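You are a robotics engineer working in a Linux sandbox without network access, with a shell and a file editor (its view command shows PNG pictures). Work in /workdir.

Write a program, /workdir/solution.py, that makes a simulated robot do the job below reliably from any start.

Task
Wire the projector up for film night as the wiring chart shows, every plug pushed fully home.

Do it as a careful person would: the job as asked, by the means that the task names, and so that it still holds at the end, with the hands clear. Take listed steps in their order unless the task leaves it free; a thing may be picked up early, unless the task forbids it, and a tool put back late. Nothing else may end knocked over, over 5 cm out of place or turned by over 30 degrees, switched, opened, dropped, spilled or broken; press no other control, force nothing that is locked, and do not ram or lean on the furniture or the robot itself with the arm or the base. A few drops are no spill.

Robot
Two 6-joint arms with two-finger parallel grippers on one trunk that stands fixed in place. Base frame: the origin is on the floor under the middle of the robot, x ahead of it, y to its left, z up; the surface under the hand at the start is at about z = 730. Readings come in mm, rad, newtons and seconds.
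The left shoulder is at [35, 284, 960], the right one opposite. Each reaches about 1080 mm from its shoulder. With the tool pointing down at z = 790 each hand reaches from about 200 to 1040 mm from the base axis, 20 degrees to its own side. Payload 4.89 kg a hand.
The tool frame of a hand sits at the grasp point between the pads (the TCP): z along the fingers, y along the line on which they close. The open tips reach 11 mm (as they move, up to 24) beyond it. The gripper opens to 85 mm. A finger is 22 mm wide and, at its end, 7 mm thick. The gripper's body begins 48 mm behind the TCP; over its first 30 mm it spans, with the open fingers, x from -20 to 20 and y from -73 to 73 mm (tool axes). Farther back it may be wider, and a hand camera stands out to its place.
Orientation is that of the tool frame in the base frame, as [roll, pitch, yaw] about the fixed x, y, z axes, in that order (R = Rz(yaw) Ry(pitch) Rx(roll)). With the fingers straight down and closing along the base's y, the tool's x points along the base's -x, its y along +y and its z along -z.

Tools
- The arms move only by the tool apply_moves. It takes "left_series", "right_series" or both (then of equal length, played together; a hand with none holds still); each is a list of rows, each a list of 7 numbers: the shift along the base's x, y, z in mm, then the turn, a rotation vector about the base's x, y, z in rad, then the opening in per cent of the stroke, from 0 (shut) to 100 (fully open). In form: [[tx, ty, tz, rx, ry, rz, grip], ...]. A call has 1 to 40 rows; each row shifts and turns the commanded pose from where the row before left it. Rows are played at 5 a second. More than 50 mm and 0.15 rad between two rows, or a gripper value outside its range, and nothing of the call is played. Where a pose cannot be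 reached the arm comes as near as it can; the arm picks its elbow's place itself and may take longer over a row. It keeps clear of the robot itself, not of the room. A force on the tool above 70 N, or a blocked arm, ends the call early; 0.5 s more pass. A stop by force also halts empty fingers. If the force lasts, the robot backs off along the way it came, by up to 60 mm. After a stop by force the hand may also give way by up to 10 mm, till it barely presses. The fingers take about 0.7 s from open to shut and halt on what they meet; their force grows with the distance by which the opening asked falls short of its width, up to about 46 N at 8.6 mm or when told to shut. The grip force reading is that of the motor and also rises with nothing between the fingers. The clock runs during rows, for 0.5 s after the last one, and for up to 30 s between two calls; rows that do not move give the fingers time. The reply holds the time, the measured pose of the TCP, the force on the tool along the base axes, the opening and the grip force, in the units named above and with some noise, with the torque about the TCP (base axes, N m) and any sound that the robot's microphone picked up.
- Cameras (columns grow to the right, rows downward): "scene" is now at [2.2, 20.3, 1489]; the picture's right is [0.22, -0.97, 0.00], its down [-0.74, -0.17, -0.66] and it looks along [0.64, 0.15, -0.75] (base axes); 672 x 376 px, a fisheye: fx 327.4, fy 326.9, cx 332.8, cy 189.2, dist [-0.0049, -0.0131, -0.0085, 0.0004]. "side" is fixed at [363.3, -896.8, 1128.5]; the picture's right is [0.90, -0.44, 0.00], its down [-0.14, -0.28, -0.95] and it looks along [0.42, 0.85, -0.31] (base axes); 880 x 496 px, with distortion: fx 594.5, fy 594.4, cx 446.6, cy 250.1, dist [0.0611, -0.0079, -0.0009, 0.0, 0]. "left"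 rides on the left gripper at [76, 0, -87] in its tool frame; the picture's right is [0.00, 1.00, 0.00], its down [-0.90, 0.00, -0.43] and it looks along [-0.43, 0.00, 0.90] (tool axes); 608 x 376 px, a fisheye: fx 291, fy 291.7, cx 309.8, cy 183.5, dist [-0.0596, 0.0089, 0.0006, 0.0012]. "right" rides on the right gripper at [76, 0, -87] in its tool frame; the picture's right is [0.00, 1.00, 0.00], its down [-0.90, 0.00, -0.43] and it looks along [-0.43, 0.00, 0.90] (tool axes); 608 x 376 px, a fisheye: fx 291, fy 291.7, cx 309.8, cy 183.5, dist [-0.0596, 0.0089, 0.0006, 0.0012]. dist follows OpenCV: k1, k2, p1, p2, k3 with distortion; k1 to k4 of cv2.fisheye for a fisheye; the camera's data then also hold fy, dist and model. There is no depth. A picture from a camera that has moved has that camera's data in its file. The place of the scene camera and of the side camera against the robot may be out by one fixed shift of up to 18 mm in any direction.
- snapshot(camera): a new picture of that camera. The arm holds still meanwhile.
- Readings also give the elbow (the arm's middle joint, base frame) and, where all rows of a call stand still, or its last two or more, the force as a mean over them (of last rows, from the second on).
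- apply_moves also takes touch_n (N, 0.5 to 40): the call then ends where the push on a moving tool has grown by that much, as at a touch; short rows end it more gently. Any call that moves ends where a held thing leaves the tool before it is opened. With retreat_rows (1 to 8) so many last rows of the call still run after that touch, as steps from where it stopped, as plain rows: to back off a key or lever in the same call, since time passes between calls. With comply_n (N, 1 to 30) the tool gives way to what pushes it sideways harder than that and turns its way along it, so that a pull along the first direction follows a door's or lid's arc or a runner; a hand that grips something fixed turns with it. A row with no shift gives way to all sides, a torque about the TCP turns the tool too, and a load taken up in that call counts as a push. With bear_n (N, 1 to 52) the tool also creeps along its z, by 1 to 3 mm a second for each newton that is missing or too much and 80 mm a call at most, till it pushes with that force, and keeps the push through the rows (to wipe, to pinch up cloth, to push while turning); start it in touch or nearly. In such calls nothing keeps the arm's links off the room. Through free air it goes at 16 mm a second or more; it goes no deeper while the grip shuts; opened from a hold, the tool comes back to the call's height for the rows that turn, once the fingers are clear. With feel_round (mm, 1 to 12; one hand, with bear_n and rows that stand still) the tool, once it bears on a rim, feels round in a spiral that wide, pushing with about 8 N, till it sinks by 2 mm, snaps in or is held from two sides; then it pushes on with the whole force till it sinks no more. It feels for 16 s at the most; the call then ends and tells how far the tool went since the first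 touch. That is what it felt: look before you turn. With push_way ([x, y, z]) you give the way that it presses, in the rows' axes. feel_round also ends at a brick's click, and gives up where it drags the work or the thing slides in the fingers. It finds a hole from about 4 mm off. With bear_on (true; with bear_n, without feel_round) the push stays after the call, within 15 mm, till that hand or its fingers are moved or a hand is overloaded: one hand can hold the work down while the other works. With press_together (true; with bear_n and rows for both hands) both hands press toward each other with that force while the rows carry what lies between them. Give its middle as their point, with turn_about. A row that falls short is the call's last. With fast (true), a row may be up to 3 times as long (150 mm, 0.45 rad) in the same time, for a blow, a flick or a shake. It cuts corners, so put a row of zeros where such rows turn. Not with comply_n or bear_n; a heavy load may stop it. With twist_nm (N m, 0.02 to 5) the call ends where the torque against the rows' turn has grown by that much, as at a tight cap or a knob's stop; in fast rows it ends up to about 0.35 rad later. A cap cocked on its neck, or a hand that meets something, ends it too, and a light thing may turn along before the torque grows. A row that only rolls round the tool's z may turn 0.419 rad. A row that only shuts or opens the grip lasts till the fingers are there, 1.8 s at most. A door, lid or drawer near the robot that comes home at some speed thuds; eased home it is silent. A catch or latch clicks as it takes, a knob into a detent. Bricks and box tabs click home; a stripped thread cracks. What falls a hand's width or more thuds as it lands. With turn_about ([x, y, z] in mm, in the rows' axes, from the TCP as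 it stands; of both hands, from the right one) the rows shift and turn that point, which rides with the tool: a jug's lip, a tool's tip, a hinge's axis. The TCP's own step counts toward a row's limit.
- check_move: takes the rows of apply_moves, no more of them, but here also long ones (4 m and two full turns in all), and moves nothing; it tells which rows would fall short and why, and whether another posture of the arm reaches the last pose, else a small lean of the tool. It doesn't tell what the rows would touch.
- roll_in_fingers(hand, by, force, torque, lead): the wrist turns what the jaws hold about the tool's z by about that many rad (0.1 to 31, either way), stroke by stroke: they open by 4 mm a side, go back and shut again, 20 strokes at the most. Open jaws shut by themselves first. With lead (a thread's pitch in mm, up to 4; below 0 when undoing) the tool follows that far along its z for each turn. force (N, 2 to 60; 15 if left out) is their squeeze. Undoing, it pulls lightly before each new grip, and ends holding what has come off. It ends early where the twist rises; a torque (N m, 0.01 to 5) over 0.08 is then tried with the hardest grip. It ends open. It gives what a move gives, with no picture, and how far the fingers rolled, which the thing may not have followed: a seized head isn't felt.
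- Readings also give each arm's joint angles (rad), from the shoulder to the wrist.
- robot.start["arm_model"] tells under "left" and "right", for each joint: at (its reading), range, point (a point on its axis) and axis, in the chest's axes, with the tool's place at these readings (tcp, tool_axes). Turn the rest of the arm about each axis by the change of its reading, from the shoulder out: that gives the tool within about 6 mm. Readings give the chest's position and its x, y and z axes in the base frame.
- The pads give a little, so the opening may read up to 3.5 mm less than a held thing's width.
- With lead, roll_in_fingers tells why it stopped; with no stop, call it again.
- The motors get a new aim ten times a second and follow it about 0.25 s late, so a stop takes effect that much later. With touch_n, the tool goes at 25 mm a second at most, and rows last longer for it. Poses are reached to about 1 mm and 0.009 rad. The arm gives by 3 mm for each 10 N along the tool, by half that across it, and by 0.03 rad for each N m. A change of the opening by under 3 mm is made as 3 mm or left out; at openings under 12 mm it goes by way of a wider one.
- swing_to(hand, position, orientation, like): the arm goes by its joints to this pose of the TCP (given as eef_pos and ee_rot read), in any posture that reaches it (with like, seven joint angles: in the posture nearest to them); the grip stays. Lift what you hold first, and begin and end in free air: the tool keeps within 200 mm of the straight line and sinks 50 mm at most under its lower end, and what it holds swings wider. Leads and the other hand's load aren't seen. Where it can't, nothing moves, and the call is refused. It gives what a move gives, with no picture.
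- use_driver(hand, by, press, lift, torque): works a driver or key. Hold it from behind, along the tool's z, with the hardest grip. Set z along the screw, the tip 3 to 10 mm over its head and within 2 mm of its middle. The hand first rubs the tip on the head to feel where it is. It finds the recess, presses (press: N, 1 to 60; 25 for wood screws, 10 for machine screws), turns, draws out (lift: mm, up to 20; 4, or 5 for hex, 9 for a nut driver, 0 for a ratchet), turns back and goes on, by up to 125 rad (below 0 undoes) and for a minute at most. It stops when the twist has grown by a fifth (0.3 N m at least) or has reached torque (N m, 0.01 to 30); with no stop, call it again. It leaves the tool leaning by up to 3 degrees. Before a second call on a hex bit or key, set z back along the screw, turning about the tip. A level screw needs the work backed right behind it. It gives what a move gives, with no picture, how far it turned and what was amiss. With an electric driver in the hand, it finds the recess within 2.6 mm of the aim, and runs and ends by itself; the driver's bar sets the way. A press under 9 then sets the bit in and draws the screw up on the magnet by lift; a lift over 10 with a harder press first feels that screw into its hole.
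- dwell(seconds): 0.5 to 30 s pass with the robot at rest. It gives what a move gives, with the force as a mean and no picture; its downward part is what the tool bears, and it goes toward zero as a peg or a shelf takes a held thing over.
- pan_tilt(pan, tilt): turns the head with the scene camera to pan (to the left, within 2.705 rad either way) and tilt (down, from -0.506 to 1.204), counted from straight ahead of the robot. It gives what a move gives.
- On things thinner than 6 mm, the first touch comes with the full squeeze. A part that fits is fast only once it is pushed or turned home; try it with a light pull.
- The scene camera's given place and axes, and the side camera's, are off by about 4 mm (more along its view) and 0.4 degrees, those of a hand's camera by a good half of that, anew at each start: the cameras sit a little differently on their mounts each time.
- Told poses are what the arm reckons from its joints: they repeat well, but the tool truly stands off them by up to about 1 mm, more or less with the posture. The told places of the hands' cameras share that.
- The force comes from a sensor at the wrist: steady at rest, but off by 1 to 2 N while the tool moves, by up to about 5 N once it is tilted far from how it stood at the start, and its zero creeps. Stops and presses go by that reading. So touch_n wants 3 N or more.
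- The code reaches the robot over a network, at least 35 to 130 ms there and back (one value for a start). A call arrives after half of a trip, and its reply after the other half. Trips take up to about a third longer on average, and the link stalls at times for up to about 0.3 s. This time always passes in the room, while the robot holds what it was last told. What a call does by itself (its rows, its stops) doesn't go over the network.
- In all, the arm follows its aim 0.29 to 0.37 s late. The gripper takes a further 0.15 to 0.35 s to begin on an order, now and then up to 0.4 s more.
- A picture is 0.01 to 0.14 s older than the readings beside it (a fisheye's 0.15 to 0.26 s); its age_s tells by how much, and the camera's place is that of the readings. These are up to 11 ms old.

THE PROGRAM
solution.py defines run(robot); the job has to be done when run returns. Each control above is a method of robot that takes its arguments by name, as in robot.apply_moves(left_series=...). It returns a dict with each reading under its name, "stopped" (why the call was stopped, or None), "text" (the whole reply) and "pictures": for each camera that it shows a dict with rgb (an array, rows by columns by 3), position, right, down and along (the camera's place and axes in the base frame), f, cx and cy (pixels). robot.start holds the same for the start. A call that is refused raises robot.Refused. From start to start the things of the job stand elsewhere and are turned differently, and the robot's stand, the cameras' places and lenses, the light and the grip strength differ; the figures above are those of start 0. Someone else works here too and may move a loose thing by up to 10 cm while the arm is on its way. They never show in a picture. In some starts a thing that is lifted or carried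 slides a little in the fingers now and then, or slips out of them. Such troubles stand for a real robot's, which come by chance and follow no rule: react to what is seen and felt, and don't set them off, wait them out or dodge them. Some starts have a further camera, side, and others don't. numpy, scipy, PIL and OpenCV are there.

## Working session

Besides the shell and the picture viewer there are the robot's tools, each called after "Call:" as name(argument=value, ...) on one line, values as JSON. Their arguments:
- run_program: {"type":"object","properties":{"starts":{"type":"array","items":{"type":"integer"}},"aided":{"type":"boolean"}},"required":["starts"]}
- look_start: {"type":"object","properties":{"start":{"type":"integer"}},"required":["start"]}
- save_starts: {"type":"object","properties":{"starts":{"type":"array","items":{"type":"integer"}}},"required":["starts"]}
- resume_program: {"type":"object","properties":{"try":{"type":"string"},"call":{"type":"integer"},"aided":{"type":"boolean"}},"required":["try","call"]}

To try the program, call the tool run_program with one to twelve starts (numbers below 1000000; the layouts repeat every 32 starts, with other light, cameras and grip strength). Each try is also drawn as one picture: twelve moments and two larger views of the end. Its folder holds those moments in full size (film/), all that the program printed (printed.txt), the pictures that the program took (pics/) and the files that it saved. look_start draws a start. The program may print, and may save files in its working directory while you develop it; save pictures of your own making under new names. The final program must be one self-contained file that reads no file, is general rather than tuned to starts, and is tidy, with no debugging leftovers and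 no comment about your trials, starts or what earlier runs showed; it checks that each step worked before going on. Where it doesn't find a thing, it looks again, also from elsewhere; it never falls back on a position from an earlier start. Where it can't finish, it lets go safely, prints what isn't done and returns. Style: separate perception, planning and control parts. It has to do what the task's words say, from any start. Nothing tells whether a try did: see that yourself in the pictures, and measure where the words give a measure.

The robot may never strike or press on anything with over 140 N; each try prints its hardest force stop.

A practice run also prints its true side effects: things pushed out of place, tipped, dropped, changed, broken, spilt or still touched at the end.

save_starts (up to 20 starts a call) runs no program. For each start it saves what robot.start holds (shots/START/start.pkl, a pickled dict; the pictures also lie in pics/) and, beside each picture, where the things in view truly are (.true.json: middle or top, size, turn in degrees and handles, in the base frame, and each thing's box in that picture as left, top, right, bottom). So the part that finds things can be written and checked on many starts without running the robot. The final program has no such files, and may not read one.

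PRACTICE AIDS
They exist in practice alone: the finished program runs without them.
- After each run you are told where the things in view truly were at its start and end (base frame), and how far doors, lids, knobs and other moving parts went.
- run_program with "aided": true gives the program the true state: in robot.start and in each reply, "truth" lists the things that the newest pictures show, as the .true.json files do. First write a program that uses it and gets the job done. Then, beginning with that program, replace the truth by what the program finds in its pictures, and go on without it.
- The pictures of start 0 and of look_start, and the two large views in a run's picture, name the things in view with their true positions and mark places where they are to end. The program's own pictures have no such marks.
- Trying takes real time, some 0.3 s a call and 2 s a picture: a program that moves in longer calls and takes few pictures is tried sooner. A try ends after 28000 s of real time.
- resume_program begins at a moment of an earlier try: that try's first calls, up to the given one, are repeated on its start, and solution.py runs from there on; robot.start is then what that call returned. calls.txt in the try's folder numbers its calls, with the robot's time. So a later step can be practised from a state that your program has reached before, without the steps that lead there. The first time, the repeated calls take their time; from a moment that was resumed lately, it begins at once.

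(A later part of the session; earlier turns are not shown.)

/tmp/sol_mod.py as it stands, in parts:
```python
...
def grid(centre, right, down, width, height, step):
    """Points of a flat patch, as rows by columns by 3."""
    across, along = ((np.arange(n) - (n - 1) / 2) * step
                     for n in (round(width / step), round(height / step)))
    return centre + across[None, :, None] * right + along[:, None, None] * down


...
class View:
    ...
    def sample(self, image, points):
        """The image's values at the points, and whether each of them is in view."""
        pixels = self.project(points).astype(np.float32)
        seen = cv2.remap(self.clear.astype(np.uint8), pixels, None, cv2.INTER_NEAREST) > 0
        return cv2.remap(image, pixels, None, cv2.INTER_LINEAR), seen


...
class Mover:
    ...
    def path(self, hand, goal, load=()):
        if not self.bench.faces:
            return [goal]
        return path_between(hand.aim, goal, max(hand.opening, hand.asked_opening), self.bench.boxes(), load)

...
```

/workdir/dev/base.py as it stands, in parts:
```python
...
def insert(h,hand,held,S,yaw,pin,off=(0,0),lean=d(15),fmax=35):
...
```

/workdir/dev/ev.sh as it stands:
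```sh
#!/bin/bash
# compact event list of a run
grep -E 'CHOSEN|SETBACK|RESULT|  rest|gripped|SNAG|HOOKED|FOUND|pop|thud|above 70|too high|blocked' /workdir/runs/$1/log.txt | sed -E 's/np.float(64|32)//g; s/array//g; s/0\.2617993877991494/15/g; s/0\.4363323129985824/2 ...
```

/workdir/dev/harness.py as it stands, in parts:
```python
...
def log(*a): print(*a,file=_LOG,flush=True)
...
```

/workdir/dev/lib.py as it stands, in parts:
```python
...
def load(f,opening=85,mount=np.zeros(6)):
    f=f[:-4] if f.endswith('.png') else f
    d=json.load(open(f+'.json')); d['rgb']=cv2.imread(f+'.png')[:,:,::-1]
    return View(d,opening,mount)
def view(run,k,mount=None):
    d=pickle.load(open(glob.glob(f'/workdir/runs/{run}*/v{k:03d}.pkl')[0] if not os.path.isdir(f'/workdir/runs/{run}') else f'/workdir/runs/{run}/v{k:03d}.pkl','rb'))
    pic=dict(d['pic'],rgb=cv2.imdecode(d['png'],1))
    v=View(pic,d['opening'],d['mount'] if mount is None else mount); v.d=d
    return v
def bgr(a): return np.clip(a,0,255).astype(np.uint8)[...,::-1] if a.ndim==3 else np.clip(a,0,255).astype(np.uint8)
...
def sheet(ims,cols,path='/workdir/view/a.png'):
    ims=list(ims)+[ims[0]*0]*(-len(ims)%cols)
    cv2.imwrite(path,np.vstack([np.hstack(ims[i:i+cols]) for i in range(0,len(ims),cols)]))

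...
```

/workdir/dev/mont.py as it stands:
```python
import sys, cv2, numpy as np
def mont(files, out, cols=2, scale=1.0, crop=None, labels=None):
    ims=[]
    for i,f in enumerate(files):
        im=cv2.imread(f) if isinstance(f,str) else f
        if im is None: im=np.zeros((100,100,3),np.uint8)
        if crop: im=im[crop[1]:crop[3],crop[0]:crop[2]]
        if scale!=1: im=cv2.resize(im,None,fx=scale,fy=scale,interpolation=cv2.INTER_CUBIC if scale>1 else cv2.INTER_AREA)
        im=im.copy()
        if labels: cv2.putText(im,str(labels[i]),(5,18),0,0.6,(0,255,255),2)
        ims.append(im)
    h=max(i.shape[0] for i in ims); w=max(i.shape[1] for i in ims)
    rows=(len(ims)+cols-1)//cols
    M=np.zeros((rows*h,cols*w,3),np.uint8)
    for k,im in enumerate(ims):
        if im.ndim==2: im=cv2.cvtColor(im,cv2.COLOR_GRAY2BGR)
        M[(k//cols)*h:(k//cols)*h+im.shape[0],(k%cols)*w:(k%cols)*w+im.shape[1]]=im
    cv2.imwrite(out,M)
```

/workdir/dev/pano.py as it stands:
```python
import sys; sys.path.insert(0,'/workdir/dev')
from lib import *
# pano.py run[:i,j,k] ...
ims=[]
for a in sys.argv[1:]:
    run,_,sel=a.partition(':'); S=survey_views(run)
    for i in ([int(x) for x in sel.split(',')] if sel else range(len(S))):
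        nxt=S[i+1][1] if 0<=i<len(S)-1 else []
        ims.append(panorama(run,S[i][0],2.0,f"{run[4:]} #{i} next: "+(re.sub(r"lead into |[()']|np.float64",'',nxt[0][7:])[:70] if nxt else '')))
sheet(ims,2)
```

View /workdir/runs/011_start13/film.png

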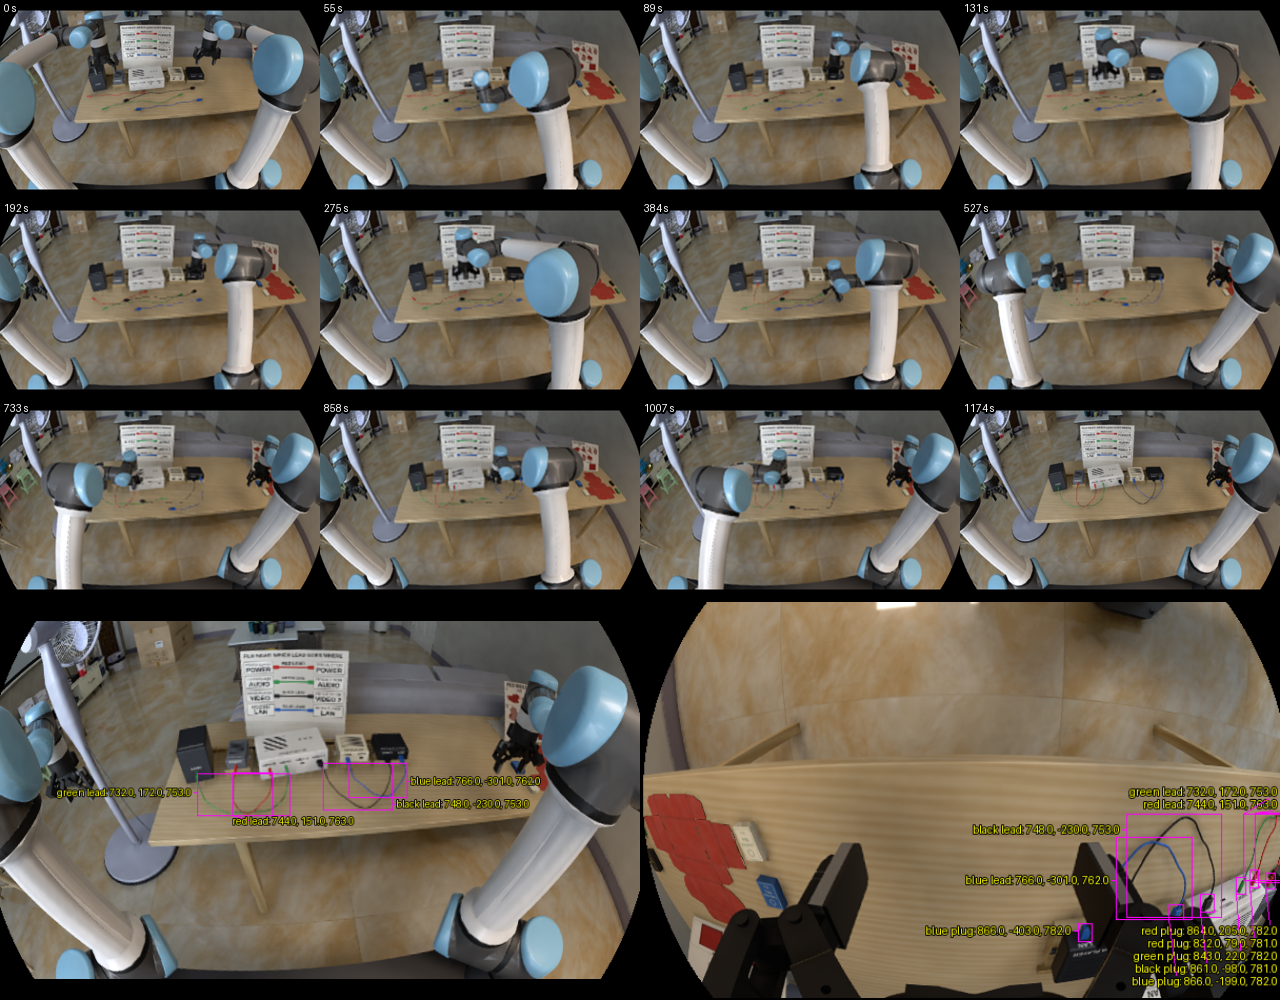

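```bash
cd /workdir; for s in 1 2 5 6 13 21; do echo "== $s"; dev/ev.sh 011_start$s 90; done
```

```text
== 1
FOUND 
 red POWER SUPPLY POWER [798. 269] gripped 11.8 OK 
 black MEDIA PLAYER VIDEO [ 742 -341] gripped 21.1 OK 
 blue MEDIA PLAYER LAN [ 660. -418] gripped 15.9 OK 
 green LOUDSPEAKER AUDIO [656 264] gripped 10.7 OK 
 red PROJECTOR POWER [ 842 -161] gripped 2.2 rest [724 -51 756] -28 
 red PROJECTOR POWER [762. -93] gripped 11.8 OK 
 green PROJECTOR AUDIO [ 691 -154] gripped 2.2 rest [776 -85 754] -94 
 blue MODEM LAN [ 678 -135] gripped 15.9 OK 
 black PROJECTOR VIDEO 2 [744 5] CLEAR gripped 0.0 SETBACK the fingers closed on nothing 
 black PROJECTOR VIDEO 2 [744 5] CLEAR gripped 2.2 rest [ 751 -156 756] 92 
 green PROJECTOR AUDIO [ 773 -134] gripped 10.7 OK 
 black PROJECTOR VIDEO 2 [746 -24] gripped 3.7 rest [ 708 -112 754] 88 
 black PROJECTOR VIDEO 2 [708 -61] gripped 21.1 OK 
== 2
FOUND 
 black MEDIA PLAYER VIDEO [ 788 -312] gripped 21.3 OK 
 blue MEDIA PLAYER LAN [ 667 -422] gripped 15.9 OK 
 green LOUDSPEAKER AUDIO [756 167] CLEAR gripped 3.3 rest [708 91 754] 95 
 red POWER SUPPLY POWER [748 331] gripped 12.0 OK 
 green LOUDSPEAKER AUDIO [713. 194] gripped 10.8 OK 
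 red PROJECTOR POWER [ 781 -117] gripped 11.7 OK 
 green PROJECTOR AUDIO [ 689 -122] gripped 3.6 rest [643 -34 754] -82 
 blue MODEM LAN [ 677 -168] gripped 15.9 OK 
 black PROJECTOR VIDEO 2 [695 -17] gripped 21.3 OK 
 green PROJECTOR AUDIO [650 -82] gripped 10.8 OK 
== 5
FOUND 
 red POWER SUPPLY POWER [775 300] gripped 12.0 rest [730 275 756] 59 
 black MEDIA PLAYER VIDEO [ 742. -419] gripped 20.8 OK 
 red POWER SUPPLY POWER [731 292] gripped 12.0 OK 
 green LOUDSPEAKER AUDIO [ 736 -148] gripped 2.8 rest [ 769 -125 756] -72 
 green LOUDSPEAKER AUDIO [854 180] SETBACK the plug cannot be reached 
 green LOUDSPEAKER AUDIO [756 -37] SETBACK the plug is not where it was seen 
 green LOUDSPEAKER AUDIO [881 223] HIDDEN gripped 2.5 rest [655 89 756] 30 
 green LOUDSPEAKER AUDIO [757 118] gripped 2.0 rest [726 43 754] 19 
 blue MEDIA PLAYER LAN [ 624 -440] gripped 16.0 OK 
 green LOUDSPEAKER AUDIO [787 85] gripped 10.8 OK 
 red PROJECTOR POWER [802. -95] gripped 12.0 OK 
 blue MODEM LAN [ 685 -124] gripped 2.5 rest [ 658 -215 754] 101 
 blue MODEM LAN [ 649 -169] gripped 16.0 OK 
 black PROJECTOR VIDEO 2 [719 -1] gripped 3.5 rest [ 659 -216 754] 94 
 green PROJECTOR AUDIO [ 681 -137] gripped 3.5 rest [718 -9 754] -86 
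 green PROJECTOR AUDIO [ 716 -118] gripped 10.8 OK 
 black PROJECTOR VIDEO 2 [678 -65] gripped 20.8 OK 
== 6
FOUND 
 black MEDIA PLAYER VIDEO [ 737. -320] gripped 21.2 OK 
 red POWER SUPPLY POWER [733 250] gripped 12.1 OK 
 blue MEDIA PLAYER LAN [ 701 -495] gripped 16.0 OK 
 green LOUDSPEAKER AUDIO [664 286 ] gripped 10.8 OK 
 red PROJECTOR POWER [ 814 -146] gripped 12.1 rest [730 -81 756] -61 
 red PROJECTOR POWER [735 -89 ] gripped 11.5 OK 
 blue MODEM LAN [ 721 -162] gripped 2.3 rest [ 769 -228 754] 74 
 blue MODEM LAN [ 788 -182 ] gripped 16.0 OK 
 black PROJECTOR VIDEO 2 [693. 22] gripped 3.6 rest [745 -86 754] 103 
 black PROJECTOR VIDEO 2 [733 -29 ] gripped 21.2 OK 
 green PROJECTOR AUDIO [ 691. -133] gripped 10.8 OK 
== 13
FOUND 
 black MEDIA PLAYER VIDEO [ 823 -333] gripped 21.1 rest [ 781 -328 756] -55 
 red POWER SUPPLY POWER [808 434] gripped 2.3 rest [745 342 756] 42 
 black MEDIA PLAYER VIDEO [ 786 -336] gripped 20.7 OK 
 red POWER SUPPLY POWER [779 388] gripped 12.1 OK 
 blue MEDIA PLAYER LAN [ 699 -348] gripped 16.0 OK 
 green LOUDSPEAKER AUDIO [678. 290] gripped 10.9 OK 
 red PROJECTOR POWER [811 0] gripped 12.1 rest [665 104 756] -47 
 blue MODEM LAN [ 677 -120] gripped 2.7 rest [ 631 -204 754] 83 
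 red PROJECTOR POWER [666 96] gripped 11.7 OK 
 blue MODEM LAN [ 635 -152] gripped 16.0 OK 
 black PROJECTOR VIDEO 2 [722. 31] CLEAR gripped 3.5 rest [ 641 -103 754] 75 
 green PROJECTOR AUDIO [ 734 -107] gripped 10.9 OK 
 black PROJECTOR VIDEO 2 [661. -28] gripped 20.7 OK 
== 21
FOUND 
 red POWER SUPPLY POWER [800 192] gripped 11.7 rest [694 147 756] 49 
 black MEDIA PLAYER VIDEO [ 775. -445] gripped 20.7 OK 
 blue MEDIA PLAYER LAN [ 790 -607] gripped 15.9 OK 
 red POWER SUPPLY POWER [697. 156] gripped 11.7 OK 
 green LOUDSPEAKER AUDIO [749 93] gripped 10.8 OK FOUND 
 red PROJECTOR POWER [ 815 -211] gripped 12.0 OK 
 green PROJECTOR AUDIO [ 698. -292] gripped 2.7 rest [ 768 -196 754] -104 
 green PROJECTOR AUDIO [ 761 -279] gripped 10.8 OK 
 blue MODEM LAN [ 676 -232] gripped 3.3 rest [ 778 -317 754] 120 
 blue MODEM LAN [ 741 -230] gripped 15.9 OK 
 black PROJECTOR VIDEO 2 [ 682 -119] gripped 20.7 OK 
```

```bash
cd /workdir; cat dev/vw.py; grep -nE 'snap |RESULT|socket|refit|shown' runs/011_start13/log.txt | tail -32 | cut -c1-220; python - <<'E'
import pickle,glob
f=sorted(glob.glob('/workdir/runs/011_start13/v*.pkl'))[-1]
d=pickle.load(open(f,'rb'))
for t in d['truth']: print(t)
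E
```

```text
import sys; sys.path.insert(0,'/workdir/dev')
from lib import *
ims=[]
for a in sys.argv[1:]:
    run,_,sel=a.partition(':')
    for k in sel.split(','):
        im=bgr(view(run,int(k)).rgb)[::-1,::-1][:, 74:534].copy(); cv2.putText(im,run[4:]+' '+k,(3,370),0,0.45,(0,255,255),1); ims.append(im)
sheet(ims,3)
948:#528 snap right view 117
950:  refit PROJECTOR (array([3.96, 3.1 , 2.44]), np.float64(-1.1), 0.86)
951:  refit LOUDSPEAKER (array([1.37, 1.  , 2.3 ]), np.float64(-0.4), 0.9)
952:  shown red lead into PROJECTOR POWER [1.0, 0.867755115032196, 1.0]
953:  shown red lead into POWER SUPPLY POWER [None, 0.9063920974731445, 1.0]
954:  shown green lead into PROJECTOR AUDIO [1.0, 0.9547942280769348, 1.0]
955:  shown green lead into LOUDSPEAKER AUDIO [0.9975210428237915, None, 0.9791768789291382]
956:  shown black lead into MEDIA PLAYER VIDEO [None, 1.0, 1.0]
957:  shown blue lead into MODEM LAN [0.9164350628852844, None, 1.0]
958:  shown blue lead into MEDIA PLAYER LAN [None, 1.0, 0.6409258842468262]
963:#530 snap right view 118
975:#537 snap right view 119
978:#540 snap right view 120
980:#542 snap right view 121
981:  socket (array([842.96,   0.3 , 781.98]), array([ 0.69, -1.01, -2.02]), np.float64(2.2), 0.95)
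983:#544 snap right view 122
1081:#596 snap right view 123
1099:  RESULT black lead into PROJECTOR VIDEO 2 right 42.1 ['heard: snap']
1102:#608 snap right view 124
1105:#610 snap left view 125
1106:#611 snap right view 126
1109:#613 snap left view 127
1111:  refit PROJECTOR (array([17.76, -4.15,  1.94]), np.float64(7.2), 0.82)
1112:  refit LOUDSPEAKER (array([0.37, 1.32, 2.92]), np.float64(0.1), 0.9)
1113:  shown red lead into PROJECTOR POWER [1.0, 0.8570268750190735, 1.0]
1114:  shown red lead into POWER SUPPLY POWER [None, 0.9088689684867859, 1.0]
1115:  shown green lead into PROJECTOR AUDIO [0.9874180555343628, 0.6704193353652954, 1.0]
1116:  shown green lead into LOUDSPEAKER AUDIO [0.996198832988739, None, 1.0]
1117:  shown black lead into MEDIA PLAYER VIDEO [None, 1.0, 1.0]
1118:  shown black lead into PROJECTOR VIDEO 2 [1.0, 1.0, None]
1119:  shown blue lead into MODEM LAN [0.9080520868301392, None, 1.0]
1120:  shown blue lead into MEDIA PLAYER LAN [None, 1.0, 1.0]
{'name': 'red lead', 'centre': [744.0, 151.0, 763.0], 'corners': [[706.0, 196.0, 762.0], [698.0, 117.0, 753.0], [810.0, 76.0, 781.0], [841.0, 206.0, 781.0]], 'top_z': 782.0}
{'name': 'red plug', 'centre': [864.0, 205.0, 782.0], 'size': [12.0, 12.0, 50.0], 'yaw': -91.0, 'tilt': 91, 'foot_top_z': [774.0, 790.0]}
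{'name': 'red plug', 'centre': [832.0, 79.0, 781.0], 'size': [12.0, 12.0, 50.0], 'yaw': -73.0, 'tilt': 92, 'foot_top_z': [773.0, 789.0]}
{'name': 'green lead', 'centre': [732.0, 172.0, 753.0], 'corners': [[824.0, 345.0, 782.0], [733.0, 301.0, 757.0], [718.0, 45.0, 748.0], [819.0, 18.0, 782.0]], 'top_z': 782.0}
{'name': 'green plug', 'centre': [848.0, 349.0, 782.0], 'size': [11.0, 11.0, 54.0], 'yaw': 100.0, 'tilt': 91, 'foot_top_z': [775.0, 788.0]}
{'name': 'green plug', 'centre': [843.0, 22.0, 782.0], 'size': [11.0, 11.0, 54.0], 'yaw': 99.0, 'tilt': 91, 'foot_top_z': [774.0, 789.0]}
{'name': 'black lead', 'centre': [748.0, -230.0, 753.0], 'corners': [[839.0, -103.0, 781.0], [737.0, -150.0, 746.0], [714.0, -293.0, 740.0], [842.0, -347.0, 781.0]], 'top_z': 781.0}
{'name': 'black plug', 'centre': [861.0, -98.0, 781.0], 'size': [21.0, 12.0, 49.0], 'yaw': -77.0, 'tilt': 92, 'foot_top_z': [775.0, 788.0]}
{'name': 'black plug', 'centre': [864.0, -347.0, 781.0], 'size': [21.0, 12.0, 49.0], 'yaw': -90.0, 'tilt': 92, 'foot_top_z': [775.0, 788.0]}
{'name': 'blue lead', 'centre': [766.0, -301.0, 762.0], 'corners': [[842.0, -199.0, 782.0], [729.0, -260.0, 750.0], [728.0, -342.0, 749.0], [841.0, -403.0, 782.0]], 'top_z': 782.0}
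{'name': 'blue plug', 'centre': [866.0, -199.0, 782.0], 'size': [16.0, 14.0, 53.0], 'yaw': -90.0, 'tilt': 90, 'foot_top_z': [775.0, 789.0]}
{'name': 'blue plug', 'centre': [866.0, -403.0, 782.0], 'size': [16.0, 14.0, 53.0], 'yaw': -90.0, 'tilt': 91, 'foot_top_z': [774.0, 789.0]}
{'name': 'projector', 'centre': [947.0, 7.0, 776.0], 'size': [250.0, 171.0, 93.0], 'yaw': -81.0, 'tilt': 0, 'foot_top_z': [730.0, 823.0]}
```

```bash
cd /workdir; cat > /tmp/t30.py <<'E'
import pickle,glob,sys,numpy as np
run=sys.argv[1]
last=None
ev={}
k=-1
for l in open(f'/workdir/runs/{run}/log.txt'):
    if l.startswith('#') and ' snap ' in l and 'view' in l: k=int(l.split()[-1])
    elif l.startswith(('CHOSEN','  RESULT','  SETBACK','  BEHIND')): ev.setdefault(k,[]).append(l.strip()[:70])
for f in sorted(glob.glob(f'/workdir/runs/{run}/v*.pkl')):
    d=pickle.load(open(f,'rb')); k=int(f[-7:-4])
    s=[(t['name'][:5],[int(x) for x in t['centre'][:2]],int(t['yaw']),t['tilt']) for t in d['truth'] if (t['name'].endswith('plug') and t['centre'][2]>775 and t['centre'][0]>800 and abs(t['centre'][1]-float(sys.argv[2]))<float(sys.argv[3])) or t['name']=='projector']
    if s!=last and s: print(k,s); last=s
    for e in ev.get(k,[]): print('     ',e)
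E
python /tmp/t30.py 011_start13 0 110 | tail -42; sed -n 984,1100p runs/011_start13/log.txt | grep -v '^#' | cut -c1-120
```

```text
0 [('proje', [925, 1], -86, 0)]
      CHOSEN black lead into MEDIA PLAYER VIDEO [ 823.5  -333.14]
      CHOSEN red lead into POWER SUPPLY POWER [808.75 434.34]
      CHOSEN black lead into MEDIA PLAYER VIDEO [ 786.75 -336.38]
      RESULT black lead into MEDIA PLAYER VIDEO right 11.4 ['heard: snap']
      CHOSEN red lead into POWER SUPPLY POWER [779.5  388.03]
      RESULT red lead into POWER SUPPLY POWER left 11.6 ['heard: snap']
      CHOSEN blue lead into MEDIA PLAYER LAN [ 699.5 -348.4]
      RESULT blue lead into MEDIA PLAYER LAN right 14.3 ['heard: snap']
      CHOSEN green lead into LOUDSPEAKER AUDIO [678.   290.24]
      RESULT green lead into LOUDSPEAKER AUDIO left 16.6 ['heard: snap']
      CHOSEN red lead into PROJECTOR POWER [811.25   0.87]
      CHOSEN blue lead into MODEM LAN [ 677.5 -120. ]
      CHOSEN red lead into PROJECTOR POWER [666.75  96.94]
      RESULT red lead into PROJECTOR POWER left 9.2 ['heard: snap']
89 [('red p', [818, 85], -86, 90), ('proje', [925, 1], -86, 0)]
90 [('red p', [818, 85], -86, 90)]
92 [('red p', [818, 85], -86, 90), ('proje', [925, 1], -86, 0)]
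      CHOSEN blue lead into MODEM LAN [ 635.75 -152.81]
      BEHIND 3.1 [-0.9 -0.4  3.2]
      RESULT blue lead into MODEM LAN right 18.1 ['heard: snap']
100 [('red p', [818, 85], -86, 90)]
102 [('red p', [818, 85], -86, 90), ('proje', [925, 1], -86, 0)]
      CHOSEN black lead into PROJECTOR VIDEO 2 [722.    31.69] CLEAR
106 [('red p', [818, 85], -86, 90)]
108 [('red p', [818, 85], -86, 90), ('proje', [925, 1], -86, 0)]
      CHOSEN green lead into PROJECTOR AUDIO [ 734.25 -107.  ]
113 [('red p', [818, 85], -85, 90), ('proje', [925, 1], -86, 0)]
      RESULT green lead into PROJECTOR AUDIO left 19.1 ['heard: snap']
114 [('red p', [824, 88], -81, 91), ('green', [828, 31], 90, 90), ('proje', [930, 2], -88, 0)]
115 [('red p', [824, 88], -81, 91), ('green', [828, 31], 90, 90)]
117 [('red p', [824, 88], -81, 91), ('green', [828, 31], 90, 90), ('proje', [930, 2], -88, 0)]
      CHOSEN black lead into PROJECTOR VIDEO 2 [661.   -28.67]
122 [('red p', [824, 88], -81, 91), ('green', [828, 31], 91, 90), ('black', [804, -92], -88, 90), ('proje', [930, 2], -88, 0)]
      BEHIND 5.9 [1.  0.3 0.5]
123 [('red p', [832, 79], -73, 92), ('green', [843, 22], 99, 91), ('black', [860, -98], -75, 90), ('proje', [947, 7], -81, 0)]
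      RESULT black lead into PROJECTOR VIDEO 2 right 42.1 ['heard: snap']
124 [('red p', [832, 79], -73, 92), ('green', [843, 22], 99, 91), ('black', [861, -98], -77, 92), ('proje', [947, 7], -81, 0)]
125 [('red p', [832, 79], -73, 92), ('green', [843, 22], 99, 91), ('black', [861, -98], -77, 92)]
127 [('red p', [832, 79], -73, 92), ('green', [843, 22], 99, 91), ('black', [861, -98], -77, 92), ('proje', [947, 7], -81, 0)]
  TRY black right (0, 0)
    in [-4.75  0.12] [-0.6 -0.3] False
    in [-3.55 -0.38] [-0.5  0.4] False
    in [-2.56 -0.29] [-0.2 -0.1] False
    in [-1.46  0.01] [-0.2 -0.3] False
    in [-0.47 -0.29] [-0.2 -0.1] False
    in [ 0.12 -0.3 ] [ 0.  -0.2] False
    in [ 1.25 -0.5 ] [-0.1 -0.2] False
    in [1.81 1.5 ] [ 0.1 -0.7] False
    in [2.28 3.4 ] [ 0.  -0.4] False
    in [2.86 5.6 ] [0.  0.5] False
    in [3.16 6.19] [0.1 0.7] False
    in [3.72 8.08] [0.3 0.8] False
    in [3.78 9.61] [-0.4  1.1] False
    dr [ 4.2  12.91] [-0.6  1.8] 1.15 2.2 20.7 False
    dr [ 5.35 12.72] [-0.7  2. ] 0.81 2.6 20.7 False
    dr [ 5.37 16.03] [-0.9  2.4] 1.32 3.1 20.7 False
    dr [ 6.42 15.47] [-1.5  2.3] 0.18 3.6 20.7 False
    dr [9.58 9.98] [-2.8  0.2] 11.29 3.8 20.7 False
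    dr [10.57 11.46] [-3.6  0.9] 49.76 4.2 20.7 False
    dr [12.4 10.5] [-3.8  0.5] 63.68 4.7 20.7 False
    dr [13.15 11.41] [-3.7  0.8] 69.19 5.1 20.7 False
    dr [13.92 10.64] [-3.8  1. ] 62.15 5.6 20.7 False
    dr [15.78 10.71] [-3.3  0.6] 63.63 6.0 20.7 False
    dr [17.46  9.94] [-5.  -0.1] 50.93 6.5 20.7 False
    dr [18.91 10.92] [-3.9 -0.8] 91.11 7.0 20.7 False
    dr [19.56 12.06] [-4.9  0. ] 58.6 7.4 20.7 False
    dr [21.   11.74] [-5.2 -0.4] 79.5 7.9 20.7 False
    dr [22.69  8.82] [-4.7 -0.9] 84.71 8.3 20.7 False
    dr [23.61 11.56] [-5.  -0.1] 81.69 8.8 20.7 False
    dr [25.02 10.65] [-4.7  0.2] 76.2 9.3 20.7 False
    dr [26.21 10.74] [-4.5  0.7] 70.79 9.7 20.7 False
    dr [27.86 10.64] [-4.4  0.4] 63.3 10.2 20.7 False
    dr [27.9  12.13] [-5.4  0. ] 59.49 10.6 20.7 False
    dr [29.25 12.21] [-5.2  0.1] 73.59 11.1 20.7 False
    dr [31.03 11.9 ] [-5.5  0.5] 67.09 11.5 20.7 False
    dr [32.18 12.13] [-6.9  0.5] 73.65 12.0 20.7 False
    dr [33.38 11.06] [-5.   0.8] 104.5 12.5 20.7 False
    dr [34.65 11.8 ] [-5.6  0.4] 62.21 12.9 20.7 False
    dr [35.67 14.03] [-7.9  0.3] 70.31 13.4 20.7 False
    dr [35.65 15.05] [-6.4  0.8] 110.28 13.8 20.7 False
    dr [35.77 19.82] [-8.7  1.7] 66.02 14.3 20.7 False
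    dr [38.2  18.44] [-6.3  1.4] 92.51 14.8 20.7 False
    dr [38.2  21.49] [-6.5  1.6] 36.21 15.2 20.7 False
    dr [38.26 25.83] [-8.6  2.4] 19.09 15.7 21.1 False
  BEHIND 5.9 [1.  0.3 0.5]
    dr [38.49  1.95] [-0.1  0.7] -0.78 16.1 5.5 False
    dr [38.38  6.45] [-2.5  1.1] -23.94 15.7 5.5 False
    dr [38.43  9.75] [-3.3  1. ] 47.3 15.2 5.5 False
    dr [38.47 12.68] [-3.8  0.1] 39.28 15.7 5.5 False
    dr [38.52 16.58] [-3.7  1.1] 17.83 16.1 5.5 False
    dr [38.79 19.8 ] [-5.9  0.6] -57.82 16.6 5.5 False
    dr [38.76 22.89] [-6.   1.1] 24.9 16.1 5.5 False
    dr [42.36 13.88] [-1.2  2.1] -27.8 16.6 3.1 True
  RESULT black lead into PROJECTOR VIDEO 2 right 42.1 ['heard: snap']
```

```bash
cd /workdir; grep -n "moment" /tmp/parts_010/*.py; cat > /tmp/t31.py <<'E'
import sys; sys.path.insert(0,'/workdir/dev')
from lib import *
run=sys.argv[1]; c=np.array([float(x) for x in sys.argv[2].split(',')]+[782.])
ims=[]
for k in map(int,sys.argv[3].split(',')):
    v=view(run,k); pts=grid(c,np.array([0,-1.,0]),np.array([-1.,0,0]),160,130,0.4)
    im=bgr(v.sample(v.rgb,pts)[0]).copy(); cv2.putText(im,str(k),(3,12),0,0.45,(0,255,255),1); ims.append(im)
sheet(ims,3)
E
python /tmp/t31.py 011_start13 820,55 108,112,113,114,117,127; grep -n -B70 -A6 'RESULT green lead into PROJ' runs/011_start13/log.txt | grep -vE '#.* n3 ' | cut -c1-150 | tail -50
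```

```text
/tmp/parts_010/75_insertion.py:80:            moment = (torque - np.cross(mouth, force))[2]
/tmp/parts_010/75_insertion.py:81:            turn = np.clip(0.025 * (moment - np.clip(moment, -0.04, 0.04)), -0.008, 0.008)
/tmp/parts_010/75_insertion.py:87:            log('    dr', np.array([self.depth, self.push]), (self.hand.force - self.zero_force)[1:], round(moment, 2), round(np.degrees(aim.heading), 1), self.hand.opening, self.snapped)  # DEV
868-#482 t964.0 l n40 [764.3, -10.0, 865.9] h3.5 l41.2 F [-0.7, 0.6, 1.7] w 10.9 {'touch_n': 8.0} 
869-#483 snap left view 111
870-#484 t968.0 l n16 [759.8, 58.4, 865.6] h3.5 l41.1 F [-0.5, 0.3, 2.0] w 10.9 {'touch_n': 8.0} 
871-#485 snap left view 112
872-  socket (array([838.32,  -1.78, 781.56]), array([-0.82,  0.77,  0.36]), np.float64(3.5), 0.95)
873-#486 t972.7 l n19 [780.5, 25.1, 804.2] h3.4 l15.7 F [-0.4, 1.0, 0.9] w 10.9 {'touch_n': 8.0} 
874-#487 snap left view 113
875-#488 t974.3 l n4 [792.6, 26.0, 803.5] h3.4 l15.6 F [-0.7, 0.4, 0.5] w 10.9 {'touch_n': 5} 
878-  TRY green left (0, 0)
880-    in [-5.1  -0.21] [0.1 0.3] False
882-    in [-4.12  0.27] [0.5 0.2] False
884-    in [-3.2  -0.19] [-0.1  0.3] False
886-    in [-2.06  0.11] [-0.2  0.3] False
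888-    in [-0.78 -0.41] [0.1 0.6] False
890-    in [ 0.12 -0.01] [0.1 0.3] False
892-    in [ 1.1  -0.01] [0.2 0.1] False
894-    in [ 2.   -0.19] [-0.1  0.3] False
896-    in [2.87 1.82] [-2.  -0.1] False
898-    in [3.45 1.39] [-1.5 -0.4] False
900-    in [3.84 2.42] [-2.   0.1] False
902-    in [4.59 4.71] [-1.9  0.4] False
904-    in [4.99 5.88] [-1.5  0.4] False
906-    in [5.65 7.94] [-0.9  0.9] False
908-    in [6.99 5.77] [-1.3  0.4] False
910-    in [8.4  6.55] [-1.1  1. ] False
912-    in [8.4  6.45] [-1.1  1. ] False
914-    in [8.84 9.32] [-2.2  1.6] False
916-    dr [ 9.14 12.41] [-0.6  1.7] 40.16 3.5 10.9 False
918-    dr [ 9.5  15.31] [-0.6  2.3] -6.23 3.9 10.9 False
920-    dr [10.01 17.78] [-0.1  1.1] -7.37 3.5 10.9 False
922-    dr [10.11 18.61] [-0.6  1.3] -18.71 3.0 10.9 False
924-    dr [11.94 19.17] [0.6 1.1] -5.27 2.5 10.9 False
926-    dr [12.75 19.36] [1.  1.6] -30.27 2.1 10.9 False
928-    dr [13.88 18.68] [0.9 1.3] -35.91 1.6 10.9 False
930-    dr [14.88 19.87] [2.  1.6] -28.98 1.2 10.9 False
932-    dr [17.12 17.5 ] [0.8 1.2] -52.38 0.7 10.9 False
934-    dr [18.66 18.51] [1.5 0.7] -20.03 0.3 10.9 False
936-    dr [18.97 18.6 ] [0.4 0.7] -33.97 -0.2 10.9 True
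937-#520 t1015.9 l n4 [817.9, 30.8, 803.7] h-0.3 l15.1 F [-4.3, -1.0, -2.7] w 10.9  
938:  RESULT green lead into PROJECTOR AUDIO left 19.1 ['heard: snap']
940-#522 t1024.1 l n24 [809.4, 30.7, 920.8] h-0.8 l15.6 F [-0.4, 0.3, 0.3] w 22.6 {'touch_n': 6} 
941-#523 snap left view 114
942-#524 t1027.3 l n12 [685.4, 344.1, 957.2] h-0.3 l10.0 F [-0.4, 0.2, 0.1] w 85.0  
943-#524 t1027.3 r n12 [684.5, -361.3, 956.9] h-0.0 l10.1 F [0.5, -0.8, 1.0] w 84.6  
944-#525 snap left view 115
```

View /workdir/view/a.png

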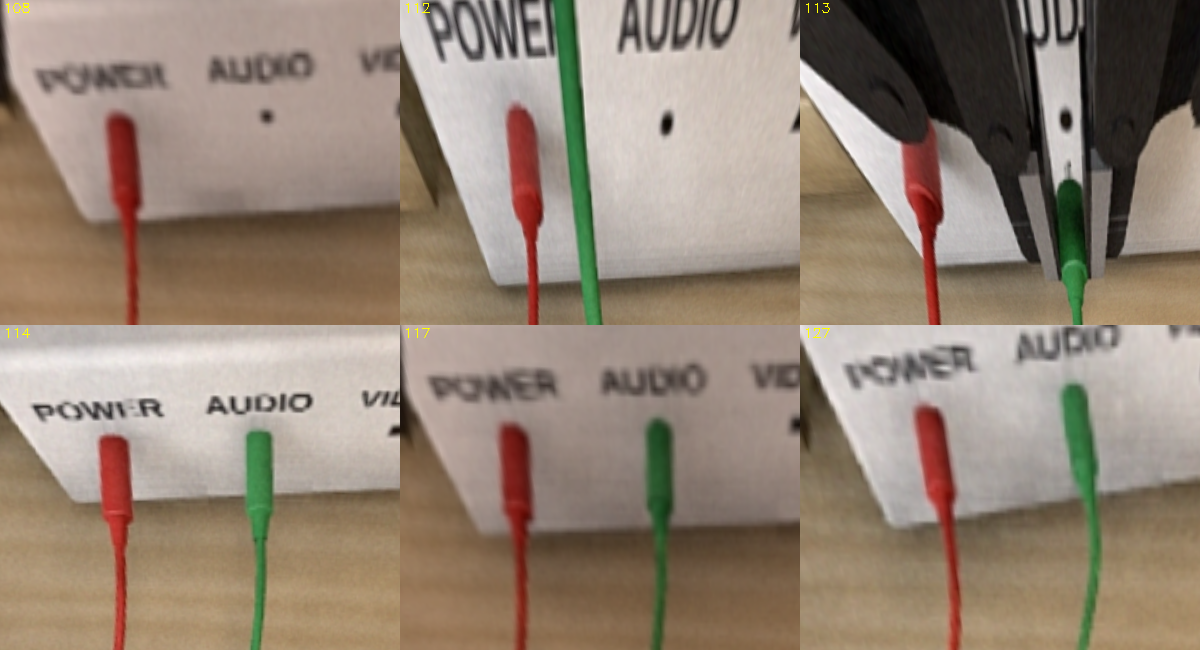

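```bash
cd /workdir; sed -n 74,84p /tmp/parts_010/75_insertion.py; grep -n -A2 'def torque' /tmp/parts_010/70_control.py; grep -h '    dr' runs/009_start0/log.txt | head -24; grep -h '    dr' runs/010_start0/log.txt | head -10
```

```text
    def drive(self, most_push):
        """Pushes in small steps, giving way sideways and turning with a device that slides."""
        while not self.snapped and self.push < most_push and self.depth < self.seat.shape.pin + self.MOST_SLIDE:
            force, torque = self.hand.force - self.zero_force, self.hand.torque - self.zero_torque
            mouth = self.hand.axes @ self.held + HALF_BODY * self.inward
            moment = (torque - np.cross(mouth, force))[2]
            turn = np.clip(0.025 * (moment - np.clip(moment, -0.04, 0.04)), -0.008, 0.008)
            aside = np.clip(0.1 * (force + self.push * self.inward), -0.6, 0.6)
            aim = self.hand.aim
            place = aim.place + 1.2 * self.inward + aside + mouth - turned(turn) @ mouth
36:    def torque(self):
37-        return np.array(self._reading("ft_torque"), float)
38-
    dr [11.43 10.15] [-2.7  0.3] 22.64 6.2 10.9 False
    dr [11.9   2.74] [-0.5  0.3] -6.03 6.6 2.9 False
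    dr [12.15  5.83] [-0.6  0.2] 10.93 6.2 2.9 False
    dr [12.04  7.48] [-1.1 -0.1] -5.16 6.6 2.9 False
    dr [12.99 10.04] [-0.1  0.4] 14.31 6.2 2.9 False
    dr [14.86  7.62] [-0.6  0.2] -58.06 6.6 2.9 False
    dr [16.32  7.9 ] [-0.4  0. ] -14.08 6.2 2.9 True
    dr [12.61  8.3 ] [-1.1  0.2] 58.72 -0.4 16.1 False
    dr [12.73 11.01] [-1.2  0.9] 25.93 0.0 16.1 False
    dr [14.49  8.63] [-1.7 -0.9] 25.83 0.5 16.1 True
```

```bash
cd /workdir; grep -rn "np.cross(mouth\|moment" --include=*.py . /tmp/*.py 2>/dev/null | grep -v "^./parts\|^./solution\|sol_mod" | cut -c1-200 | head; ls runs/007_start0 | head -5; grep -h ' dr ' runs/007_start0/printed.txt runs/007_start0/log.txt 2>/dev/null | head -60
```

```text
./runs/010_start5/solution.py:1176:            moment = (torque - np.cross(mouth, force))[2]
./runs/010_start5/solution.py:1177:            turn = np.clip(0.025 * (moment - np.clip(moment, -0.04, 0.04)), -0.008, 0.008)
./runs/010_start5/solution.py:1183:            log('    dr', np.array([self.depth, self.push]), (self.hand.force - self.zero_force)[1:], round(moment, 2), round(np.degrees(aim.heading), 1), self.hand.
./runs/010_start13/solution.py:1176:            moment = (torque - np.cross(mouth, force))[2]
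./runs/010_start13/solution.py:1177:            turn = np.clip(0.025 * (moment - np.clip(moment, -0.04, 0.04)), -0.008, 0.008)
./runs/010_start13/solution.py:1183:            log('    dr', np.array([self.depth, self.push]), (self.hand.force - self.zero_force)[1:], round(moment, 2), round(np.degrees(aim.heading), 1), self.hand
./runs/011_start21/solution.py:1502:            moment = (torque - np.cross(mouth, force))[2]
./runs/011_start21/solution.py:1503:            turn = np.clip(0.025 * (moment - np.clip(moment, -0.04, 0.04)), -0.008, 0.008)
./runs/011_start21/solution.py:1509:            log('    dr', np.array([self.depth, self.push]), (self.hand.force - self.zero_force)[1:], round(moment, 2), round(np.degrees(aim.heading), 1), self.hand
./runs/010_start6/solution.py:1176:            moment = (torque - np.cross(mouth, force))[2]
calls.txt
film
film.png
log.txt
pics
```

```bash
cd /workdir; for r in 005 006 007; do echo $r; grep -n "moment\|def torque" -A1 runs/${r}_start0/solution.py | cut -c1-160 | head -12; done; grep -n "dr" runs/007_start0/log.txt | head -50 | cut -c1-140; head -c 600 runs/011_start13/calls.txt
```

```text
005
006
007
1 2.7 s apply_moves
2 2.8 s snapshot
3 2.9 s snapshot
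4 5.4 s apply_moves
5 5.4 s snapshot
6 5.5 s snapshot
7 31.6 s apply_moves
8 31.6 s snapshot
9 34.4 s apply_moves
10 34.4 s snapshot
11 36.8 s apply_moves
12 36.8 s snapshot
13 39.5 s apply_moves
14 39.6 s snapshot
15 42.3 s apply_moves
16 42.4 s snapshot
17 44.7 s apply_moves
18 44.8 s snapshot
19 47.5 s apply_moves
20 47.5 s snapshot
21 49.5 s apply_moves
22 49.5 s snapshot
23 54.9 s apply_moves
24 55.0 s snapshot
25 57.7 s apply_moves
26 57.8 s snapshot
27 60.1 s apply_moves
28 60.1 s snapshot
29 62.9 s apply_moves
30 62.9 s snapshot
31 
```

```bash
cd /workdir; cat > /tmp/t32.py <<'E'
import pickle,glob,sys,numpy as np
for run in sys.argv[1:]:
    T={}
    for f in sorted(glob.glob(f'{run}/v*.pkl')):
        for t in pickle.load(open(f,'rb'))['truth'] or []:
            if t['name'] in('projector','loudspeaker'): T.setdefault(t['name'],[]).append((*t['centre'][:2],t['yaw']))
    print(run[5:],{n[:4]:(v[0],v[-1],round(float(np.hypot(v[0][0]-v[-1][0],v[0][1]-v[-1][1])))) for n,v in T.items()})
E
python /tmp/t32.py runs/011_* runs/009_*; python - <<'E'
import json,glob
for s in range(32):
    T={}
    for f in glob.glob(f'/workdir/shots/{s}/pics/*.true.json')+glob.glob(f'/workdir/shots/{s}/*.true.json'):
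        d=json.load(open(f)); d=d if isinstance(d,list) else d.get('things',d)
        for t in d:
            if t['name'] in('projector','loudspeaker'): T[t['name'][:4]]=(t['centre'][:2],t['yaw'])
    print(s,T,end=' | ' if s%2==0 else '\n')
E
```

```text
011_start1 {'loud': ((943.0, 317.0, -80.0), (943.0, 317.0, -80.0), 0), 'proj': ((948.0, -60.0, -89.0), (966.0, -58.0, -90.0), 18)}
011_start13 {'loud': ((940.0, 366.0, -80.0), (941.0, 366.0, -80.0), 1), 'proj': ((925.0, 1.0, -86.0), (947.0, 7.0, -81.0), 23)}
011_start2 {'loud': ((947.0, 299.0, -90.0), (947.0, 299.0, -90.0), 0), 'proj': ((933.0, -57.0, -86.0), (947.0, -53.0, -81.0), 15)}
011_start21 {'loud': ((934.0, 193.0, -76.0), (952.0, 196.0, -80.0), 18), 'proj': ((966.0, -160.0, -90.0), (966.0, -160.0, -90.0), 0)}
011_start5 {'loud': ((927.0, 294.0, -100.0), (928.0, 294.0, -100.0), 1), 'proj': ((948.0, -50.0, -85.0), (963.0, -49.0, -89.0), 15)}
011_start6 {'loud': ((955.0, 293.0, -87.0), (959.0, 295.0, -88.0), 4), 'proj': ((944.0, -65.0, -92.0), (947.0, -65.0, -92.0), 3)}
009_start0 {'loud': ((916.0, 280.0, -86.0), (916.0, 280.0, -86.0), 0), 'proj': ((962.0, -64.0, -91.0), (964.0, -64.0, -90.0), 2)}
009_start11 {'loud': ((918.0, 359.0, -75.0), (918.0, 359.0, -75.0), 0), 'proj': ((959.0, 0.0, -88.0), (959.0, 0.0, -88.0), 0)}
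009_start14 {'loud': ((911.0, 342.0, -98.0), (911.0, 342.0, -98.0), 0), 'proj': ((935.0, -16.0, -91.0), (935.0, -16.0, -91.0), 0)}
009_start2 {'loud': ((947.0, 299.0, -90.0), (883.0, 301.0, -29.0), 64), 'proj': ((933.0, -57.0, -86.0), (867.0, -71.0, -58.0), 67)}
009_start20 {'loud': ((929.0, 341.0, -99.0), (929.0, 341.0, -99.0), 0), 'proj': ((938.0, 1.0, -83.0), (938.0, 1.0, -83.0), 0)}
009_start31 {'loud': ((925.0, 359.0, -89.0), (925.0, 359.0, -89.0), 0), 'proj': ((955.0, -10.0, -89.0), (955.0, -10.0, -89.0), 0)}
009_start4 {'loud': ((935.0, 283.0, -80.0), (935.0, 283.0, -80.0), 0), 'proj': ((933.0, -51.0, -85.0), (935.0, -50.0, -86.0), 2)}
009_start6 {'loud': ((955.0, 293.0, -87.0), (958.0, 294.0, -87.0), 3), 'proj': ((944.0, -65.0, -92.0), (944.0, -65.0, -92.0), 0)}
0 {'loud': ([916.0, 280.0], -86.0)} | 1 {}
2 {} | 3 {}
4 {} | 5 {'loud': ([927.0, 294.0], -100.0)}
6 {} | 7 {}
8 {} | 9 {}
10 {} | 11 {'loud': ([918.0, 359.0], -75.0)}
12 {} | 13 {'loud': ([940.0, 366.0], -80.0)}
14 {'loud': ([911.0, 342.0], -98.0), 'proj': ([935.0, -16.0], -91.0)} | 15 {'loud': ([919.0, 272.0], -72.0)}
16 {} | 17 {}
18 {'loud': ([909.0, 256.0], -82.0)} | 19 {'loud': ([935.0, 355.0], -64.0)}
20 {'loud': ([929.0, 341.0], -99.0), 'proj': ([938.0, 1.0], -83.0)} | 21 {'loud': ([934.0, 193.0], -76.0)}
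22 {} | 23 {}
24 {'loud': ([919.0, 279.0], -88.0)} | 25 {'loud': ([953.0, 352.0], -91.0)}
26 {'loud': ([929.0, 242.0], -98.0)} | 27 {'loud': ([919.0, 288.0], -78.0)}
28 {} | 29 {'loud': ([910.0, 304.0], -86.0)}
30 {} | 31 {}
```

```bash
cd /workdir; cat > /tmp/t33.py <<'E'
import re,sys,glob
rows={}
for run in sys.argv[1:]:
    P=[];beh=False;tries=0
    for l in open(run+'/log.txt'):
        if l.startswith('CHOSEN'): P=[];beh=False;tries=0
        m=re.match(r'    (in|dr) \[ *([-\d.]+) +([-\d.]+)',l)
        if m: P.append((float(m[2]),float(m[3])))
        if l.startswith('  BEHIND'): beh=True
        if l.startswith('  TRY'): tries+=1
        if l.startswith('  RESULT'):
            w=l.split(); key=w[1][:5]+' '+w[4][:4]
            d=float(re.search(r'(left|right) ([-\d.]+)',l)[2])
            rows.setdefault(key,[]).append(f"{max(p[1] for p in P):.0f}{'B' if beh else ''}/{d:.0f}"+(f"x{tries}" if tries>1 else ''))
for k,v in sorted(rows.items()): print(k,' '.join(v))
E
python /tmp/t33.py runs/009_* runs/010_* runs/011_*; grep -B45 'RESULT green lead into LOUD' runs/011_start21/log.txt | grep -v '^#' | cut -c1-100
```

```text
    dr [11.82 17.32] [-2.6  2.2] -26.62 14.4 10.8 False
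    dr [13.84 15.96] [-3.4  1. ] -37.94 13.9 10.8 False
    dr [14.13 15.89] [-3.5  0.8] -7.13 13.5 10.8 False
    dr [15.97 14.3 ] [-2.   0.4] -2.48 13.0 10.8 False
    dr [16.72 15.67] [-2.9  0.2] -25.43 12.5 10.8 False
    dr [20.71 11.07] [-1.   0.6] -9.55 12.1 10.8 False
    dr [20.71 11.97] [-1.   0.5] -28.76 11.6 10.8 False
    dr [22.6  10.61] [-1.6  0.4] -30.01 11.2 10.8 False
    dr [23.54 10.02] [-1.  -0.4] -8.49 10.7 10.8 False
    dr [24.83 10.02] [-2.7 -0.1] -18.73 10.3 10.8 False
    dr [26.24 10.14] [-0.6 -0.3] 23.13 9.8 10.8 False
    dr [27.24 10.32] [-0.4  0.4] -28.18 10.3 10.8 False
    dr [28.61  9.8 ] [-1.4 -0.5] -30.76 9.8 10.8 False
    dr [29.65 10.42] [-0.3 -0.3] -4.72 9.3 10.8 False
    dr [29.67 14.84] [ 0.  -0.3] -30.24 8.9 11.1 False
    dr [30.37 17.37] [-0.3 -0.1] -49.13 8.4 11.1 False
    dr [30.37 17.8 ] [-0.4  0. ] -49.05 8.0 11.1 False
    dr [30.78 22.68] [1.2 0.3] -45.94 7.5 11.1 False
    dr [31.52 21.89] [2.3 0.1] -91.57 7.0 11.1 False
    dr [34.11 20.55] [ 2.2 -0.3] -111.36 6.6 11.1 False
    dr [34.38 22.2 ] [1.9 0.1] -99.77 6.1 11.1 False
    dr [35.75 22.75] [3.9 0.9] -97.05 5.7 11.1 True
  RESULT green lead into LOUDSPEAKER AUDIO left 35.8 ['heard: snap']Traceback (most recent call last):
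  File "/tmp/t33.py", line 13, in <module>
    d=float(re.search(r'(left|right) ([-\d.]+)',l)[2])
            ~~~~~~~~~~~~~~~~~~~~~~~~~~~~~~~~~~~~~~^^^
TypeError: 'NoneType' object is not subscriptable
```

```bash
cd /workdir; grep -h RESULT runs/009_start0/log.txt | head -2; python /tmp/t33.py runs/010_* runs/011_*
```

```text
  RESULT black ('MEDIA PLAYER', 'VIDEO') right [1.07 0.41 0.08] [-7.59 -1.09 -0.1 ] ['heard: snap']
  RESULT black ('PROJECTOR', 'VIDEO 2') right [ 1.6  -0.53  0.29] [-6.27 -1.51  1.3 ] ['heard: snap']
black MEDI 20/10 21/9 18/10 14/9 10/8 19/8 20/11 24/9 24B/10 22/11 12/10
black PROJ 14/13 11/9 16/33 23/18 16/14 15/23 26B/42 25B/31 12/11 20/10 16/13
blue MEDI 11/14 15B/15 14B/16 12B/17 11B/15 25B/20 17/16 18/16 13/14 18/14 14/14 17/15 14/15 11/15
blue MODE 16/14 26/15 14/15 15B/16 21/15 19/13 17/15 26B/16 11/12 39B/18 14/14 13/13 39B/20 22/14
green LOUD 10B/16 15/15 9/14 40B/42 14B/49 15/17 20/47 24B/20 10/16 14/17 10/14 23/36 16/18 22/22
green PROJ 18B/16 19/18 10/12 18/14 8/13 20B/16 19/16x2 22/13 20/19 10/12 10/13 20/29 18/15
red POWE 11/13 19B/15 14/12 14/12 20B/14 19/13 21/13 16/12 22/11 15/11 21/12 22/12
red PROJ 11/9 11/10 21/9 13/8 10/8 19B/36 10/8 26B/29 10/9 10/8 23/9 15/10 11/9
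```

```bash
cd /workdir; grep -E '^survey|CHOSEN|close|grasp|SETBACK|rest' runs/011_start5/log.txt | sed -n 9,34p | sed -E "s/np.float(64|32)//g; s/array//g; s/[(),']//g; s/ +/ /g; s/([0-9])\.[0-9]* /\1 /g; s/\.[0-9]*( *)\]/]/g" | cut -c1-260; python dev/pano.py 011_start5:2,3,4,5,6,7,8,9
```

```text
 grasp right straight 0 0 15 -0.2
survey [red [731 292] 78 0 red [811 -98] -90 0 green [ 697 -312] -100 0 green [865 197] 66 0 black [736 -19] 86 0 blue [ 624 -439] -94 0 blue [660 -30] 86 0]
CHOSEN red lead into POWER SUPPLY POWER [731 292] 
 close [[730 291] 80 0 40] [TRUE [732 291 736] 78 90]
 grasp left straight 0 0 15 -0.2
survey [red [ 810 -104] -94 0 green [ 696 -312] -100 0 green [ 736 -148] -92 0 black [736 -19] 86 0 blue [ 624 -440] -94 0 blue [660 -30] 86 0]
CHOSEN green lead into LOUDSPEAKER AUDIO [ 736 -148] 
 close [[ 731 -153] -102 0 39] []
 grasp left straight 0 0 15 -0.2
 rest [ 769 -125 756] -72
survey [red [ 810 -104] -94 0 green [ 694 -310] -96 0 green [854 180] 60 0 black [742 -3] 100 0 blue [ 624 -440 ] -94 0 blue [660 -30] 86 0]
CHOSEN green lead into LOUDSPEAKER AUDIO [854 180] 
 close [[864 200] 60 0 3] [TRUE [865 199 736 ] 58 90]
 SETBACK the plug cannot be reached
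survey [red [ 810 -105] -92 0 green [ 695 -311] -96 0 green [756 -37] -118 0 black [743 -4] 96 0 blue [ 624 -440] -94 0 blue [660 -29] 84 0]
CHOSEN green lead into LOUDSPEAKER AUDIO [756 -37] 
 close [] []
 SETBACK the plug is not where it was seen
survey [red [ 810 -105] -92 0 green [ 695 -311] -96 0 green [881 223] 51 0 black [742 -4] 98 0 blue [ 624 -440] -96 0 blue [660 -30] 86 0]
CHOSEN green lead into LOUDSPEAKER AUDIO [881 223] HIDDEN
 close [[839 160] 64 0 43 [ 740 -107] -97 0 43] [TRUE [865 199 736 ] 58 90]
 grasp left shift 55 -34 30 2.8
 rest [655 89 756] 30
survey [red [ 814 -109] -56 0 green [757 118] 20 0 green [ 678 -306 ] -110 0 black [720 -1] 84 0 blue [ 624 -439] -94 0 blue [660 -30] 86 0]
CHOSEN green lead into LOUDSPEAKER AUDIO [757 118] 
 close [[757 120] 12 0 10] [TRUE [760 119 738 ] -167 79]
```

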